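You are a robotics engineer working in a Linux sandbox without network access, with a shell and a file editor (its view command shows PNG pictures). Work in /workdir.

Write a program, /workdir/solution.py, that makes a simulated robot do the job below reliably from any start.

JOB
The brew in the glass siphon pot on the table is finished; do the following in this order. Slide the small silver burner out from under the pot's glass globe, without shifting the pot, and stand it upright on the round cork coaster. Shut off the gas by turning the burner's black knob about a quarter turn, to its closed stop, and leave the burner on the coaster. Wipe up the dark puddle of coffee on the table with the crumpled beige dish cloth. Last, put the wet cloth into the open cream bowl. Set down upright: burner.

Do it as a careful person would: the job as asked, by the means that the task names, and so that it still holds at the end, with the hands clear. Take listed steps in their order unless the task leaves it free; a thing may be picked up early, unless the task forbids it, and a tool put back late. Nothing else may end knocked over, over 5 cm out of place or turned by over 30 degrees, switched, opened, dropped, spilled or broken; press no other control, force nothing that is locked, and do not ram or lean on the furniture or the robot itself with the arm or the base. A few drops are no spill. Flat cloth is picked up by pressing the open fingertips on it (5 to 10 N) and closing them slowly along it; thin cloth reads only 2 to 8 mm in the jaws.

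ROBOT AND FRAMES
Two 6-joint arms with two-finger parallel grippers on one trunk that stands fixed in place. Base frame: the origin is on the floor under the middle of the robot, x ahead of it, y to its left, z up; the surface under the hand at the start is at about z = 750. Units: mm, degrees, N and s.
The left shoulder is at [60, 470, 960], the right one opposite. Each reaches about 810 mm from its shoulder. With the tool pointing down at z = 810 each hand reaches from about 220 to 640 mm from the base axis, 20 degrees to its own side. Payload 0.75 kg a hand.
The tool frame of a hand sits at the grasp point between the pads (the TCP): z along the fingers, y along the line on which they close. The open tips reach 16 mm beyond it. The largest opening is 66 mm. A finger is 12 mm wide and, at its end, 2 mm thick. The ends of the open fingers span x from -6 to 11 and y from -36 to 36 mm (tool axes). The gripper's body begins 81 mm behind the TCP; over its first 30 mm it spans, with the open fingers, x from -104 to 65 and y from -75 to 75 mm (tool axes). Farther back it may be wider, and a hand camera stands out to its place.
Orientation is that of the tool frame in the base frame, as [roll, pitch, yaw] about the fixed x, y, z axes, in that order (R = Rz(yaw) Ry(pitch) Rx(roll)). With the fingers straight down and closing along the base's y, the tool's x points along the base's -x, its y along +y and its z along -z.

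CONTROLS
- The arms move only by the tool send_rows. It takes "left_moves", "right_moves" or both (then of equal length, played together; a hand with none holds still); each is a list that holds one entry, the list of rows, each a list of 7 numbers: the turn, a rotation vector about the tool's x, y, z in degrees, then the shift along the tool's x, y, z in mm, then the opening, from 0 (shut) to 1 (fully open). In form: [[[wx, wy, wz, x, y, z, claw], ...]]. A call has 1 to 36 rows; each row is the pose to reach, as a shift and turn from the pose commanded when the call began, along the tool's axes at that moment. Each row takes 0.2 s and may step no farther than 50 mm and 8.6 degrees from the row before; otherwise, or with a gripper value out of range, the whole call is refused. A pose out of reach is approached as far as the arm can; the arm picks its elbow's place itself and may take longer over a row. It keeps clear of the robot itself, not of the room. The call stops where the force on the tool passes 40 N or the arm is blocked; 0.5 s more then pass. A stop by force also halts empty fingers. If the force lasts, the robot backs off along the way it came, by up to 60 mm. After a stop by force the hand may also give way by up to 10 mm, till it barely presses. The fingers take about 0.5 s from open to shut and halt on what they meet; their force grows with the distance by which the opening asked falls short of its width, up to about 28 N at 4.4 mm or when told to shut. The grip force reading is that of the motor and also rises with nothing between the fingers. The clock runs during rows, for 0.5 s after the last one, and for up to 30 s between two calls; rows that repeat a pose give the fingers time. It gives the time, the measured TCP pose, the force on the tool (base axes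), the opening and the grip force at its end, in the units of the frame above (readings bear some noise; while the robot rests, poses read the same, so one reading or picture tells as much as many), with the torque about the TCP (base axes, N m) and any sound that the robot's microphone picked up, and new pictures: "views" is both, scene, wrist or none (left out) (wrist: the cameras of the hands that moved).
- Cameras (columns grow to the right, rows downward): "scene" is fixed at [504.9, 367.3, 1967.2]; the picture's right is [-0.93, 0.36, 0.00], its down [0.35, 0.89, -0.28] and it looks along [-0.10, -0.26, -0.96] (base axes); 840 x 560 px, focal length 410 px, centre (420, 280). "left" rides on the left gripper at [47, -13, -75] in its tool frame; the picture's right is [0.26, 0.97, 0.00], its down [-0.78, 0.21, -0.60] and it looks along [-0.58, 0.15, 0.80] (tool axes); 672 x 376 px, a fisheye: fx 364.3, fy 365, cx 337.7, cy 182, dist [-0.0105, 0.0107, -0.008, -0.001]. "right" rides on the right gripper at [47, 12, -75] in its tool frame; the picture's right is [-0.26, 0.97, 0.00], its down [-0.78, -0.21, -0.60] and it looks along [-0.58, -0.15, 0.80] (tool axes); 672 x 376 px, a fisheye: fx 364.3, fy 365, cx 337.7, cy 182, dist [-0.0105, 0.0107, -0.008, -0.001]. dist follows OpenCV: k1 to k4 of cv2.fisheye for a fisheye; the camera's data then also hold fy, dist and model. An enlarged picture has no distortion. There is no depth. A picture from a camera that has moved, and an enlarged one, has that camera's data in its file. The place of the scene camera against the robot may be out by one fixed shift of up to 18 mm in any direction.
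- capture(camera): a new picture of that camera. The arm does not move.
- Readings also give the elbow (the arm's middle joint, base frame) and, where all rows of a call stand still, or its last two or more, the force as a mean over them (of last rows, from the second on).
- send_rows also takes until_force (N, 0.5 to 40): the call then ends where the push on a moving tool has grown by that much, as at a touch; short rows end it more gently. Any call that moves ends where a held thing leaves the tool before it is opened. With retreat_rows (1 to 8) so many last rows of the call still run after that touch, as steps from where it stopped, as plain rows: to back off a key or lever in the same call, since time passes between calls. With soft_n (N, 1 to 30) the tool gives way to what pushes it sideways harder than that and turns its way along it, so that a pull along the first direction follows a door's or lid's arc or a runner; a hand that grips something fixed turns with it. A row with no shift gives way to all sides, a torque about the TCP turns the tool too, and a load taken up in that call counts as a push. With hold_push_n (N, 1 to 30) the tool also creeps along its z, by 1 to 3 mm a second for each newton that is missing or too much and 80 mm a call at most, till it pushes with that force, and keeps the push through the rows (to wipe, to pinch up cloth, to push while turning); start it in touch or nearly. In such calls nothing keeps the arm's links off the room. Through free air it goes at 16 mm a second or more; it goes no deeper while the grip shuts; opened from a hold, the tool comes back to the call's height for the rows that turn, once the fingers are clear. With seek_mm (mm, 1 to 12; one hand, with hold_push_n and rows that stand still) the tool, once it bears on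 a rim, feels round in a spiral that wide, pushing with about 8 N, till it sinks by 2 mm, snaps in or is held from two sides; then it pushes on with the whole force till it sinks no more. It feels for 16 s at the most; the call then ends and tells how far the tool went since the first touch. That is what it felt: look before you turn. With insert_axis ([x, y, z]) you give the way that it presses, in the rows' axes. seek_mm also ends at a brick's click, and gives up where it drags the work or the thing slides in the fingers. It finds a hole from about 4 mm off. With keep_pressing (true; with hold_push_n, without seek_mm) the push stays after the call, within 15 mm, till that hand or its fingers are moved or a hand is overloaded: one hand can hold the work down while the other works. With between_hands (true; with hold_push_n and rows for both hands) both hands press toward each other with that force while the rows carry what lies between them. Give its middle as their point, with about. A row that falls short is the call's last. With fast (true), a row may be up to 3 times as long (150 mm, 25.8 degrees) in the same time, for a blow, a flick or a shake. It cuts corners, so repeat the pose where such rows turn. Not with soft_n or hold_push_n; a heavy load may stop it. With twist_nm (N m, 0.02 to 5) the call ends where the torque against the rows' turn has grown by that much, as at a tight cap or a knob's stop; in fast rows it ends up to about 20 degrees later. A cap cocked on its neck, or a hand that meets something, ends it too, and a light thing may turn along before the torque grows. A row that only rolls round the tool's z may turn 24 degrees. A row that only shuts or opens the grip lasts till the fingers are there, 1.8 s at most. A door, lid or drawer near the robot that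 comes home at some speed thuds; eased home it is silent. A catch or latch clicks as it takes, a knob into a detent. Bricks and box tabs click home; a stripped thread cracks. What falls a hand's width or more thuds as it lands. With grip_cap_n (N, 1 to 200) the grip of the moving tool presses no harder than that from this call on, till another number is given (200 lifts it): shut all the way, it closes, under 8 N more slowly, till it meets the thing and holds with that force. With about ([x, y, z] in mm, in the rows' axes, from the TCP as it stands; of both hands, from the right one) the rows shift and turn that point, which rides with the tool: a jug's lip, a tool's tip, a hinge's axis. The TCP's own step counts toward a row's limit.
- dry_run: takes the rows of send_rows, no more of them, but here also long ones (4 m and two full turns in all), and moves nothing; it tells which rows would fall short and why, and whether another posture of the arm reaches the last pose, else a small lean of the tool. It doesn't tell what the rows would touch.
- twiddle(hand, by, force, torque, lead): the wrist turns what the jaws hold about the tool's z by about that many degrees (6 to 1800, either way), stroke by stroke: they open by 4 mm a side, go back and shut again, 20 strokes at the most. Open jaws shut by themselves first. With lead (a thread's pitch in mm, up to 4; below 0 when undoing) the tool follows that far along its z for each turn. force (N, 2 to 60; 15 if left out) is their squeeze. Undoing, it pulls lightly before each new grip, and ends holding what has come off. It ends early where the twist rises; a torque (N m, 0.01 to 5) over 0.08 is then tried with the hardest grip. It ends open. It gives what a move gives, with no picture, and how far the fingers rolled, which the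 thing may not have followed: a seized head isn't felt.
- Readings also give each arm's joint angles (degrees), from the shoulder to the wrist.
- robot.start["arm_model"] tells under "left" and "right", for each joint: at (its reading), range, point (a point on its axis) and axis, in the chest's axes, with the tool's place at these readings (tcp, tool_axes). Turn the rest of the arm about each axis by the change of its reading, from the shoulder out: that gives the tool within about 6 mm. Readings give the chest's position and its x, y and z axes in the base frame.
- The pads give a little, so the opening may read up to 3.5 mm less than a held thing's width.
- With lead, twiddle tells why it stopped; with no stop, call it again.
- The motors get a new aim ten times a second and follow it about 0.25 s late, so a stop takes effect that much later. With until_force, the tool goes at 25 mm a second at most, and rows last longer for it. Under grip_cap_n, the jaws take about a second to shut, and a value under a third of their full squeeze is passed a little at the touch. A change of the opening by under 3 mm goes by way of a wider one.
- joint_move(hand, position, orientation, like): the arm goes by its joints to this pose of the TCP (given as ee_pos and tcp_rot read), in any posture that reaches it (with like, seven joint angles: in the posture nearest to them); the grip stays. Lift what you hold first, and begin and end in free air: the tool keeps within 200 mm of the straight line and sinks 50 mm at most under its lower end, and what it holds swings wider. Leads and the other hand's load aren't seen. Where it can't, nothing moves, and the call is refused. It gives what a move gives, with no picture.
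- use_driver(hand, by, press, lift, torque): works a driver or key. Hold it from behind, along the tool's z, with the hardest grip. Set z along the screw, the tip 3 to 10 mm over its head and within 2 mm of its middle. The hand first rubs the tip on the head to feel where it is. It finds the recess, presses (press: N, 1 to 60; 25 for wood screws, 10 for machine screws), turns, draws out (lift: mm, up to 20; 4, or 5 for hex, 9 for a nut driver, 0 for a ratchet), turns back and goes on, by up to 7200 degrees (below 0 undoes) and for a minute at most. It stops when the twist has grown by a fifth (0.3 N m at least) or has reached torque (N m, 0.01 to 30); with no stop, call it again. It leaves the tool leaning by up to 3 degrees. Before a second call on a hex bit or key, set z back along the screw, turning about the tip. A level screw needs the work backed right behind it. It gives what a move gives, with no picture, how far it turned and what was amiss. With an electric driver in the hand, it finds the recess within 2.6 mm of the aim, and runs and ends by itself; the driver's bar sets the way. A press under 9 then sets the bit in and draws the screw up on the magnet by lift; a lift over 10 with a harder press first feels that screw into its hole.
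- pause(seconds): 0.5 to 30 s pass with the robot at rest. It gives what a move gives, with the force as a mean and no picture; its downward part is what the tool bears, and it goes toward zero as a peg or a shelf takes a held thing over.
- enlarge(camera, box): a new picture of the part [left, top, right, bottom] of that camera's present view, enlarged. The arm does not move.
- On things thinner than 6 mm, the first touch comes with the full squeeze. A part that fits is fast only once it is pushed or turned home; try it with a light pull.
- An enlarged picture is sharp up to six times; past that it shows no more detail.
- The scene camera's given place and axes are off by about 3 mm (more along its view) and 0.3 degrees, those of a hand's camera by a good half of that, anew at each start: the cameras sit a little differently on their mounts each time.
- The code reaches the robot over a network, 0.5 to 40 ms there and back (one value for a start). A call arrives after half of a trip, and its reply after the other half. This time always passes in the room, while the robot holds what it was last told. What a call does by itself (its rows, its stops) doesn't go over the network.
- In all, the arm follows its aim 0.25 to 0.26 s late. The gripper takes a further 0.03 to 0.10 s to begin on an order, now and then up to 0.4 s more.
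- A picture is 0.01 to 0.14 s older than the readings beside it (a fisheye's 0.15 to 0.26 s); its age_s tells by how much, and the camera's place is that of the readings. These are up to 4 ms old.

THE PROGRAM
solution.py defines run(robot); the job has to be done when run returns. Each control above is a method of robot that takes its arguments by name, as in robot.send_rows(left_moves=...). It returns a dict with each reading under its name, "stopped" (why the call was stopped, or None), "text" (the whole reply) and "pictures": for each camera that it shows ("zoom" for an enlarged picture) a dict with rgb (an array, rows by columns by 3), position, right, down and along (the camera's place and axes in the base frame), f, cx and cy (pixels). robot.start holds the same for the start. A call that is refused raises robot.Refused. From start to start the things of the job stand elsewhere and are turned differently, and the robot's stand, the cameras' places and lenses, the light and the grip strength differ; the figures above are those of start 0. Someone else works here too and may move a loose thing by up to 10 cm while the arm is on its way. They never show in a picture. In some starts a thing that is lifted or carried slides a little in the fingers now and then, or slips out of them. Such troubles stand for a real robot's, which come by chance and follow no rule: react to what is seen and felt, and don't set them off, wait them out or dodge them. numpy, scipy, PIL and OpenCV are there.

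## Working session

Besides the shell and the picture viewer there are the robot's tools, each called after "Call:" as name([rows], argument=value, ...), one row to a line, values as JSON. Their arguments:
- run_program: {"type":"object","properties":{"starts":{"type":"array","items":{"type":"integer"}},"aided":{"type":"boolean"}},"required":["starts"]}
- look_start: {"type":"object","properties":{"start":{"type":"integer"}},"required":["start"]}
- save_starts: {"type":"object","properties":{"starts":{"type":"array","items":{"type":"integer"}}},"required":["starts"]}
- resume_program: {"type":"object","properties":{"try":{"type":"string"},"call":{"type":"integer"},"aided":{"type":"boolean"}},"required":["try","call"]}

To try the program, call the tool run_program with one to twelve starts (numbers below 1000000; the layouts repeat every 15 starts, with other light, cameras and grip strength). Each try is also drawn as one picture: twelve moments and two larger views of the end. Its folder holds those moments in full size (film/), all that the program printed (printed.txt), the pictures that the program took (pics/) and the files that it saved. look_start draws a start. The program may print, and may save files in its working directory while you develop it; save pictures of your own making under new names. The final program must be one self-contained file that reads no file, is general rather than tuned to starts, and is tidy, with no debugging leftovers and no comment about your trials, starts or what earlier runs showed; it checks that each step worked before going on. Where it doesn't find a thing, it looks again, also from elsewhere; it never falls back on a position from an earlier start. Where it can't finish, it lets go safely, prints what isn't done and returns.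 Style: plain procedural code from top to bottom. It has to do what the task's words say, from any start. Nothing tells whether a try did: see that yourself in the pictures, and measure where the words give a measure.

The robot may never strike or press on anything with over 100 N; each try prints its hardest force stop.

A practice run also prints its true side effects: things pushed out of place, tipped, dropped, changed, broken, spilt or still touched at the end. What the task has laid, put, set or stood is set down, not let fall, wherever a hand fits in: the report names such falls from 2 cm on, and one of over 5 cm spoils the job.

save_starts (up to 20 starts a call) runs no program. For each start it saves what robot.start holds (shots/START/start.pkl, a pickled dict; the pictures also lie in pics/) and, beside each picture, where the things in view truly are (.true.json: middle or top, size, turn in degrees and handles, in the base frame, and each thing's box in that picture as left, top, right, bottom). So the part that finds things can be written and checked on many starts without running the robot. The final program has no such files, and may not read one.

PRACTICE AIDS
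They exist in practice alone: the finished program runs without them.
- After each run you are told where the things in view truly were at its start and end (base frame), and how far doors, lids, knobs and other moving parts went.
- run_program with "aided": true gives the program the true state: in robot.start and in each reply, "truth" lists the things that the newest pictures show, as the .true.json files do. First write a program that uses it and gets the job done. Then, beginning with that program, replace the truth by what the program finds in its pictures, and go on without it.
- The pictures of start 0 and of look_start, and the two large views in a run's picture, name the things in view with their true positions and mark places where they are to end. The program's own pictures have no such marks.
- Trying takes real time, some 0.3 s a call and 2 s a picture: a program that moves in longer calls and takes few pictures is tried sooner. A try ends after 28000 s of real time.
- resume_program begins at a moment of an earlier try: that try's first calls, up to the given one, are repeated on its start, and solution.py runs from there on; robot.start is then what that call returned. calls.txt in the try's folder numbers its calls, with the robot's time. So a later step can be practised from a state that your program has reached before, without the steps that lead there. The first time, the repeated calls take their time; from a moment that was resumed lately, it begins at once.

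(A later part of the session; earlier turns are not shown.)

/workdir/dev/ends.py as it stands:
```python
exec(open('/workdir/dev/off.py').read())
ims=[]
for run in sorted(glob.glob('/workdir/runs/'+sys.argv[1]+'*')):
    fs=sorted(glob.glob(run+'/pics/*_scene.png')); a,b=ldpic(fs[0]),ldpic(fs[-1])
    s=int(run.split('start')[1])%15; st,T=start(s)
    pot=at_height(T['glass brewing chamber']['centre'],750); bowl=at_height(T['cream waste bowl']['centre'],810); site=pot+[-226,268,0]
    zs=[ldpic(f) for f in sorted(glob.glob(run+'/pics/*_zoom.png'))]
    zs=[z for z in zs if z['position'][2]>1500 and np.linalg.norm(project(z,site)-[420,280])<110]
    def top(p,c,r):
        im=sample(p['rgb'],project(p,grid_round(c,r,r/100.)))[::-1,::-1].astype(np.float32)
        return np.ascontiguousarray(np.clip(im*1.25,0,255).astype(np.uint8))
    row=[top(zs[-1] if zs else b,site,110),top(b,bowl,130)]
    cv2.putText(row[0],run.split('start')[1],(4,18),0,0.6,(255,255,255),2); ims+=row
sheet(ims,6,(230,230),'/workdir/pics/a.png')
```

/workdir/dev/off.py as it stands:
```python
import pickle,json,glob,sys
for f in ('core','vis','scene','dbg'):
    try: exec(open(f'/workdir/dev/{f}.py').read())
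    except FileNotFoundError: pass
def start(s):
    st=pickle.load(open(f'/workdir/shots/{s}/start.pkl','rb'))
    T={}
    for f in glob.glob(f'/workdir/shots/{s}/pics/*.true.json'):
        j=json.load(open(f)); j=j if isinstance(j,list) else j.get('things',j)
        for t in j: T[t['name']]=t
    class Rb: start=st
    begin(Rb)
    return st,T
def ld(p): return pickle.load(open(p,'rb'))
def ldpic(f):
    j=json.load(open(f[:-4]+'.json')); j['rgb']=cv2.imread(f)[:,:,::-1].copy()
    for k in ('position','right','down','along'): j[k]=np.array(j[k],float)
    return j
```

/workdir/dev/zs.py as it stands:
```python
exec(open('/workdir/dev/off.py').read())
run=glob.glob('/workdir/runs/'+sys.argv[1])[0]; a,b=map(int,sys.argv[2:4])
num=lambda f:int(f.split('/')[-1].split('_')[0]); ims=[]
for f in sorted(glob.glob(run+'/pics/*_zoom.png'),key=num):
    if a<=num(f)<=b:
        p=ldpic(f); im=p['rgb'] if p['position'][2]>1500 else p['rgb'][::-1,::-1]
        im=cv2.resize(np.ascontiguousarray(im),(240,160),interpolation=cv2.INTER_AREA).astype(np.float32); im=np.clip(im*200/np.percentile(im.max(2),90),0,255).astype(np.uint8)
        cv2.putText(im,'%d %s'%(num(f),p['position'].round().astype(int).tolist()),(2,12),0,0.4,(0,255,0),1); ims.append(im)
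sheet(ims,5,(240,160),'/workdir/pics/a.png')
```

View /workdir/pics/a.png

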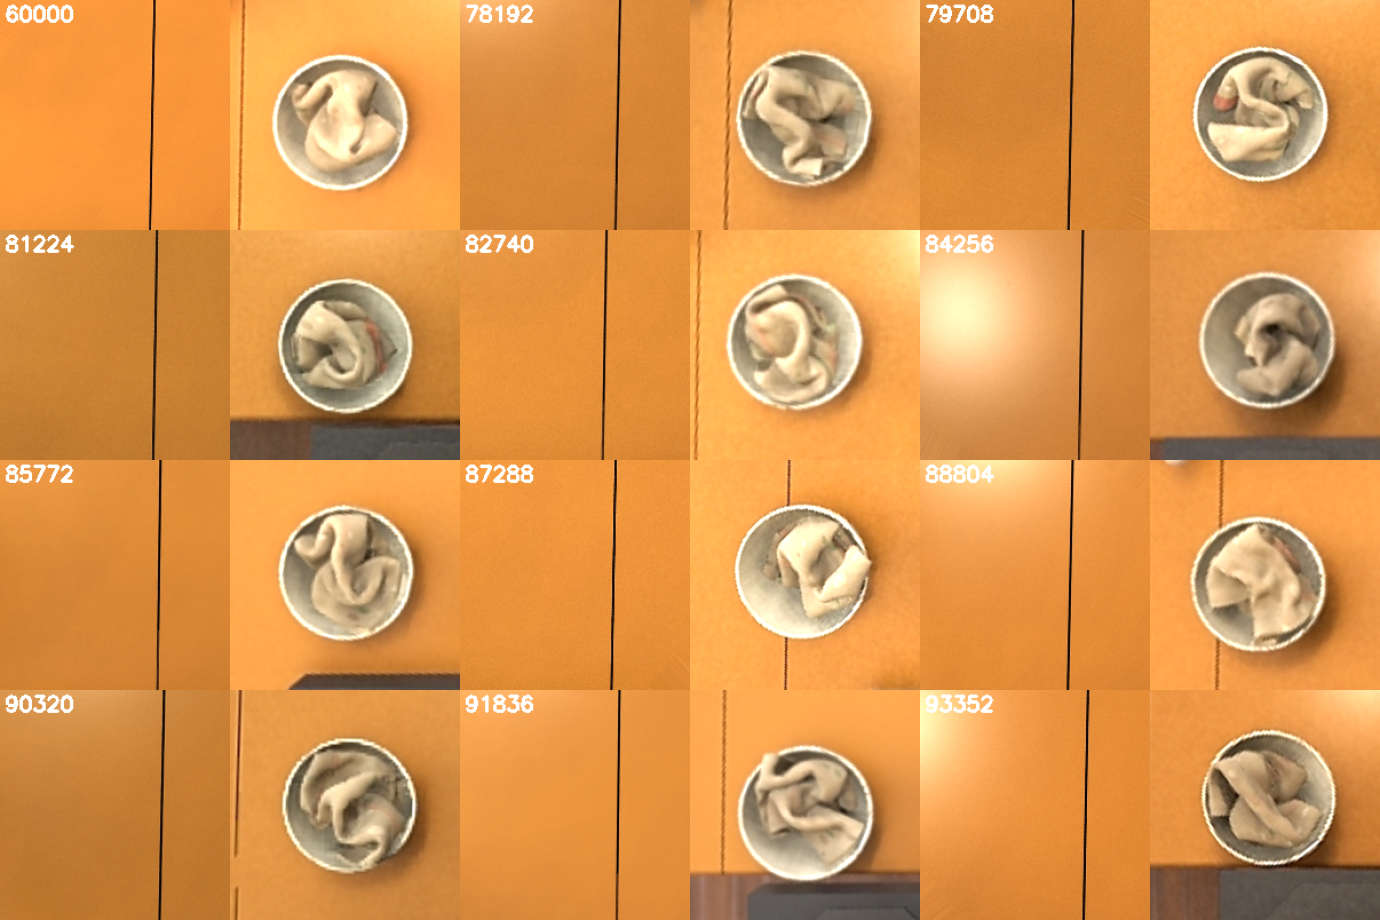

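Call:
run_program(starts=[94868,96384,97900,99416])

```text
start 94868: the program ran to its end; ended at 387 s after 234 calls; force stops 0; side effects: none; picture: runs/047_start94868/film.png
truly, at the start (base frame, mm): butane burner middle [530.0, -20.0, 792.0], turned -180.0 degrees; coaster middle [235.0, -126.0, 753.0], turned -138.0 degrees; gas knob middle [530.0, 17.0, 789.0], turned to 90.0 degrees (shut 0.0, open 120.0); beige dish cloth middle [496.0, 339.0, 761.0], its own corners [[521.0, 316.0, 753.0], [459.0, 205.0, 754.0], [369.0, 423.0, 754.0], [605.0, 438.0, 755.0]], 68% lying open; cream waste bowl middle [398.0, 510.0, 784.0], turned -48.0 degrees; glass brewing chamber middle [530.0, -20.0, 979.0], turned 180.0 degrees; igniter button middle [530.0, -53.0, 795.0], slid to -0.0 (shut 0.0, open 4.0); glass siphon pot middle [554.0, -20.0, 850.0], turned 180.0 degrees; paper towel middle [421.0, -283.0, 753.0], its own corners [[538.0, -254.0, 752.0], [342.0, -205.0, 760.0], [311.0, -315.0, 751.0], [514.0, -365.0, 751.0]], 93% lying open; bamboo stirring paddle middle [477.0, -296.0, 772.0], turned 142.0 degrees; black chamber stand middle [438.0, -314.0, 786.0], turned -180.0 degrees; black coffee scoop middle [370.0, -380.0, 756.0], turned 142.0 degrees; smoked plastic grounds cup middle [259.0, -371.0, 778.0], turned 172.0 degrees
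truly, at the end (base frame, mm): butane burner middle [244.0, -121.0, 798.0], turned 143.0 degrees; coaster middle [237.0, -124.0, 753.0], turned -139.0 degrees; gas knob middle [266.0, -91.0, 795.0], turned to -0.0 degrees (shut 0.0, open 120.0); beige dish cloth middle [408.0, 513.0, 793.0], its own corners [[398.0, 505.0, 761.0], [373.0, 513.0, 760.0], [359.0, 492.0, 771.0], [395.0, 536.0, 761.0]], 18% lying open; cream waste bowl middle [398.0, 510.0, 784.0], turned -48.0 degrees; black chamber stand middle [438.0, -314.0, 786.0], turned -180.0 degrees; bamboo stirring paddle middle [477.0, -296.0, 772.0], turned 142.0 degrees; black coffee scoop middle [370.0, -380.0, 756.0], turned 142.0 degrees; paper towel middle [421.0, -283.0, 753.0], its own corners [[538.0, -254.0, 752.0], [342.0, -205.0, 760.0], [311.0, -315.0, 751.0], [514.0, -365.0, 751.0]], 93% lying open; smoked plastic grounds cup middle [259.0, -371.0, 778.0], turned 172.0 degrees; glass brewing chamber middle [530.0, -20.0, 979.0], turned 180.0 degrees; igniter button middle [224.0, -147.0, 801.0], slid to -0.0 (shut 0.0, open 4.0); glass siphon pot middle [554.0, -20.0, 850.0], turned 180.0 degrees
truly, parts that move: gas knob turns from 0 (shut) to 120 (open) degrees: 90 at the start, -0 to 90 on the way, -0 at the end; igniter button slides from 0 (shut) to 4 (open) mm: -0 at the start, -0 to -0 on the way, -0 at the end
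The job is done.

start 96384: the program ran to its end; ended at 382 s after 230 calls; force stops 0; side effects: none; picture: runs/047_start96384/film.png
truly, at the start (base frame, mm): butane burner middle [530.0, 30.0, 792.0], turned 180.0 degrees; coaster middle [276.0, -69.0, 753.0], turned -69.0 degrees; beige dish cloth middle [496.0, 388.0, 761.0], its own corners [[522.0, 366.0, 753.0], [460.0, 255.0, 754.0], [369.0, 473.0, 754.0], [605.0, 487.0, 755.0]], 68% lying open; cream waste bowl middle [293.0, 630.0, 784.0], turned -152.0 degrees; glass brewing chamber middle [530.0, 30.0, 979.0], turned 180.0 degrees; glass siphon pot middle [554.0, 30.0, 850.0], turned 180.0 degrees; smoked plastic grounds cup middle [259.0, -321.0, 778.0], turned 172.0 degrees; paper towel middle [421.0, -234.0, 753.0], its own corners [[538.0, -204.0, 752.0], [342.0, -155.0, 760.0], [310.0, -265.0, 751.0], [514.0, -315.0, 751.0]], 93% lying open; black chamber stand middle [438.0, -264.0, 786.0], turned 180.0 degrees; bamboo stirring paddle middle [477.0, -246.0, 772.0], turned 142.0 degrees; igniter button middle [530.0, -3.0, 795.0], slid to -0.0 (shut 0.0, open 4.0); black coffee scoop middle [370.0, -330.0, 756.0], turned 142.0 degrees
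truly, at the end (base frame, mm): butane burner middle [271.0, -78.0, 798.0], turned 162.0 degrees; coaster middle [269.0, -81.0, 753.0], turned -70.0 degrees; gas knob middle [283.0, -43.0, 795.0], turned to -0.0 degrees (shut 0.0, open 120.0); beige dish cloth middle [290.0, 632.0, 790.0], its own corners [[314.0, 654.0, 761.0], [253.0, 643.0, 770.0], [298.0, 605.0, 761.0], [297.0, 662.0, 761.0]], 21% lying open; cream waste bowl middle [293.0, 630.0, 784.0], turned -152.0 degrees; black chamber stand middle [438.0, -264.0, 786.0], turned 180.0 degrees; black coffee scoop middle [370.0, -330.0, 756.0], turned 142.0 degrees; bamboo stirring paddle middle [477.0, -246.0, 772.0], turned 142.0 degrees; paper towel middle [421.0, -234.0, 753.0], its own corners [[538.0, -204.0, 752.0], [342.0, -155.0, 760.0], [310.0, -265.0, 751.0], [514.0, -315.0, 751.0]], 93% lying open; smoked plastic grounds cup middle [259.0, -321.0, 778.0], turned 172.0 degrees; igniter button middle [261.0, -110.0, 801.0], slid to -0.0 (shut 0.0, open 4.0); glass brewing chamber middle [530.0, 30.0, 979.0], turned 180.0 degrees
truly, parts that move: igniter button slides from 0 (shut) to 4 (open) mm: -0 at the start, -0 to -0 on the way, -0 at the end; gas knob turns from 0 (shut) to 120 (open) degrees: 90 at the start, -0 to 90 on the way, -0 at the end
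The job is done.

start 97900: the program ran to its end; ended at 306 s after 185 calls; force stops 0; side effects: none; picture: runs/047_start97900/film.png
truly, at the start (base frame, mm): butane burner middle [580.0, 30.0, 792.0], turned -180.0 degrees; coaster middle [421.0, -68.0, 753.0], turned 53.0 degrees; gas knob middle [580.0, 67.0, 789.0], turned to 90.0 degrees (shut 0.0, open 120.0); beige dish cloth middle [546.0, 389.0, 761.0], its own corners [[571.0, 366.0, 753.0], [509.0, 255.0, 754.0], [419.0, 473.0, 754.0], [655.0, 488.0, 755.0]], 68% lying open; cream waste bowl middle [286.0, 642.0, 784.0], turned 120.0 degrees; glass brewing chamber middle [580.0, 30.0, 979.0], turned 180.0 degrees; smoked plastic grounds cup middle [309.0, -321.0, 778.0], turned 172.0 degrees; paper towel middle [471.0, -233.0, 753.0], its own corners [[588.0, -204.0, 752.0], [392.0, -155.0, 760.0], [361.0, -265.0, 751.0], [564.0, -315.0, 751.0]], 93% lying open; black chamber stand middle [488.0, -264.0, 786.0], turned -180.0 degrees; black coffee scoop middle [420.0, -330.0, 756.0], turned 142.0 degrees; bamboo stirring paddle middle [527.0, -246.0, 772.0], turned 142.0 degrees; igniter button middle [580.0, -3.0, 795.0], slid to -0.0 (shut 0.0, open 4.0); glass siphon pot middle [604.0, 30.0, 850.0], turned 180.0 degrees
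truly, at the end (base frame, mm): butane burner middle [418.0, -59.0, 798.0], turned -146.0 degrees; coaster middle [417.0, -64.0, 753.0], turned 53.0 degrees; gas knob middle [397.0, -28.0, 795.0], turned to -0.0 degrees (shut 0.0, open 120.0); beige dish cloth middle [282.0, 649.0, 791.0], its own corners [[292.0, 636.0, 761.0], [266.0, 644.0, 761.0], [229.0, 649.0, 787.0], [270.0, 688.0, 775.0]], 18% lying open; cream waste bowl middle [286.0, 643.0, 784.0], turned 121.0 degrees; black coffee scoop middle [420.0, -330.0, 756.0], turned 142.0 degrees; black chamber stand middle [488.0, -264.0, 786.0], turned -180.0 degrees; smoked plastic grounds cup middle [309.0, -321.0, 778.0], turned 172.0 degrees; bamboo stirring paddle middle [527.0, -246.0, 772.0], turned 142.0 degrees; paper towel middle [471.0, -233.0, 753.0], its own corners [[588.0, -204.0, 752.0], [392.0, -155.0, 760.0], [361.0, -265.0, 751.0], [564.0, -315.0, 751.0]], 93% lying open; igniter button middle [437.0, -86.0, 801.0], slid to -0.0 (shut 0.0, open 4.0)
truly, parts that move: gas knob turns from 0 (shut) to 120 (open) degrees: 90 at the start, -0 to 90 on the way, -0 at the end; igniter button slides from 0 (shut) to 4 (open) mm: -0 at the start, -0 to -0 on the way, -0 at the end
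The job is done.

start 99416: the program ran to its end; ended at 414 s after 256 calls; force stops 0; side effects: none; picture: runs/047_start99416/film.png
truly, at the start (base frame, mm): butane burner middle [530.0, 30.0, 792.0], turned 180.0 degrees; coaster middle [221.0, -117.0, 753.0], turned -28.0 degrees; gas knob middle [530.0, 67.0, 789.0], turned to 90.0 degrees (shut 0.0, open 120.0); beige dish cloth middle [496.0, 388.0, 761.0], its own corners [[522.0, 366.0, 753.0], [460.0, 255.0, 754.0], [369.0, 473.0, 754.0], [605.0, 487.0, 755.0]], 68% lying open; cream waste bowl middle [272.0, 542.0, 784.0], turned 65.0 degrees; glass brewing chamber middle [530.0, 30.0, 979.0], turned 180.0 degrees; igniter button middle [530.0, -3.0, 795.0], slid to -0.0 (shut 0.0, open 4.0); paper towel middle [421.0, -234.0, 753.0], its own corners [[538.0, -204.0, 752.0], [342.0, -155.0, 760.0], [310.0, -265.0, 751.0], [514.0, -315.0, 751.0]], 93% lying open; glass siphon pot middle [554.0, 30.0, 850.0], turned 180.0 degrees; bamboo stirring paddle middle [477.0, -246.0, 772.0], turned 142.0 degrees; black chamber stand middle [438.0, -264.0, 786.0], turned 180.0 degrees; black coffee scoop middle [370.0, -330.0, 756.0], turned 142.0 degrees; smoked plastic grounds cup middle [259.0, -321.0, 778.0], turned 172.0 degrees
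truly, at the end (base frame, mm): butane burner middle [223.0, -121.0, 798.0], turned 149.0 degrees; coaster middle [218.0, -122.0, 753.0], turned -29.0 degrees; gas knob middle [242.0, -89.0, 795.0], turned to -0.0 degrees (shut 0.0, open 120.0); beige dish cloth middle [272.0, 540.0, 791.0], its own corners [[284.0, 512.0, 761.0], [256.0, 530.0, 764.0], [235.0, 591.0, 808.0], [307.0, 564.0, 769.0]], 19% lying open; cream waste bowl middle [272.0, 542.0, 784.0], turned 65.0 degrees; black chamber stand middle [438.0, -264.0, 786.0], turned 180.0 degrees; black coffee scoop middle [370.0, -330.0, 756.0], turned 142.0 degrees; bamboo stirring paddle middle [477.0, -246.0, 772.0], turned 142.0 degrees; paper towel middle [421.0, -234.0, 753.0], its own corners [[538.0, -204.0, 752.0], [342.0, -155.0, 760.0], [310.0, -265.0, 751.0], [514.0, -315.0, 751.0]], 93% lying open; smoked plastic grounds cup middle [259.0, -321.0, 778.0], turned 172.0 degrees; igniter button middle [205.0, -149.0, 801.0], slid to -0.0 (shut 0.0, open 4.0); glass brewing chamber middle [530.0, 30.0, 979.0], turned 180.0 degrees
truly, parts that move: gas knob turns from 0 (shut) to 120 (open) degrees: 90 at the start, -0 to 90 on the way, -0 at the end; igniter button slides from 0 (shut) to 4 (open) mm: -0 at the start, -0 to -0 on the way, -0 at the end
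The job is done.
```

```bash
cd /workdir; cmp solution.py runs/047_start99416/solution.py && echo "same file as tested"; python3 dev/ends.py 047
python3 - <<'EOF'
import glob
for run in sorted(glob.glob('/workdir/runs/047_*')):
    names=[l.split()[3] for l in open(run+'/calls.txt') if l.strip()]
    print(run[-5:],''.join({'send_rows':'s','joint_move':'J','enlarge':'e','capture':'C','dry_run':''}.get(n,'?') for n in names))
EOF
```

```text
same file as tested
94868 eeJJCeCeJsesessssssessessssssssCsssssssssssssseJseesssssessessessCssesessssssssseJJsseseessesssssesssssseesesssssesssssseessJeCsCsCssCssssssssssssssssssssssssssssssssessssssssssssssssesssesesessssssssJCee
96384 eeJJCeCeJsessessssssessessssssssCsssssssssssssseJseessssesessessCssessssssssseJJsseseessesesssssseessssssesssssesesssssseessJeCsCsCssCssssssssssssssssssssssssssssssesssssssssssssssesssesesessssssssJCee
97900 eeJJCeCeJsessesesessssssssCsesesssssssssseJJsseseessesssssesssssseesssesesssssseessJeCsCsCssCsssssssssssssssssssssssssssssssesssssssssssssssesssesesessssssssJCee
99416 eeJJCeCeJsesssssessessssesssssssJssseJseesessssssesessssesssCssssssssssssseJseesssesesessCsessesssssssseJJsseseessssessesssssseesssesssesssssseessJeCsCsCssCsssssssssssssssssssssssssssssssesssssssssssssssesssesesessssssssJCee
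```

View /workdir/pics/a.png

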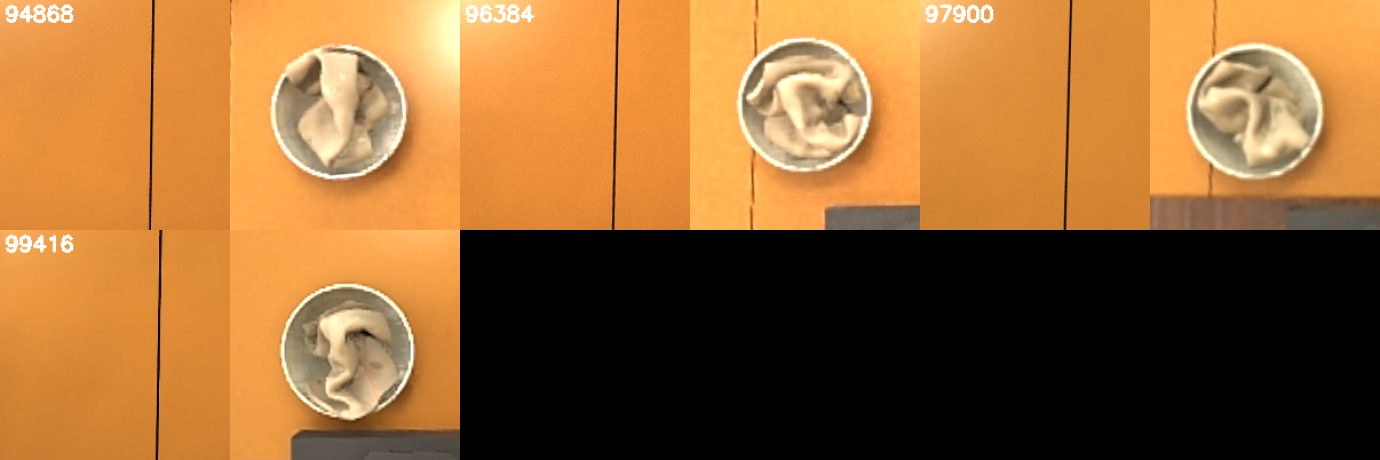

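```bash
cd /workdir; python3 dev/zs.py 047_start99416 10 80
```

```text
(no output)
```

View /workdir/pics/a.png

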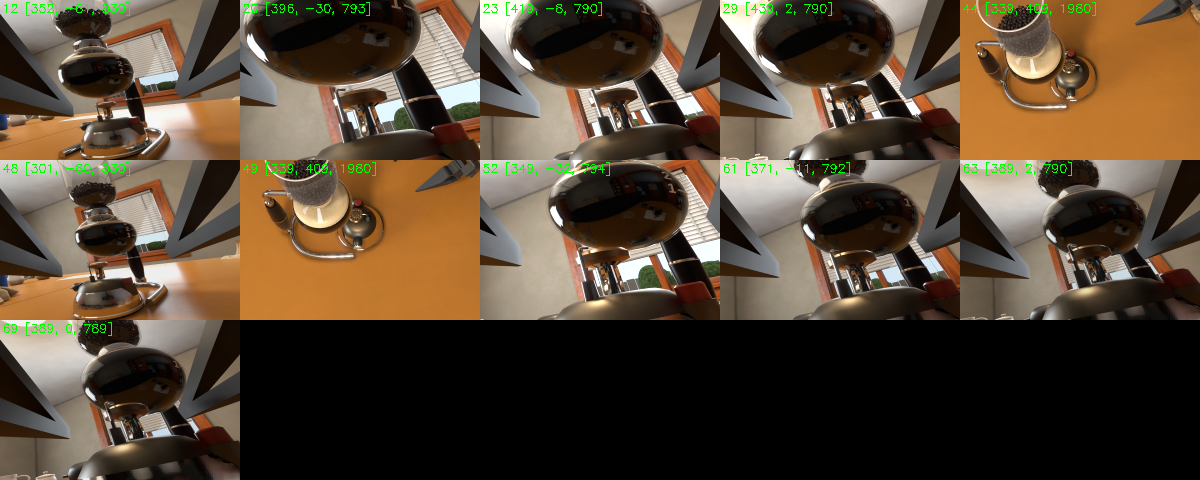

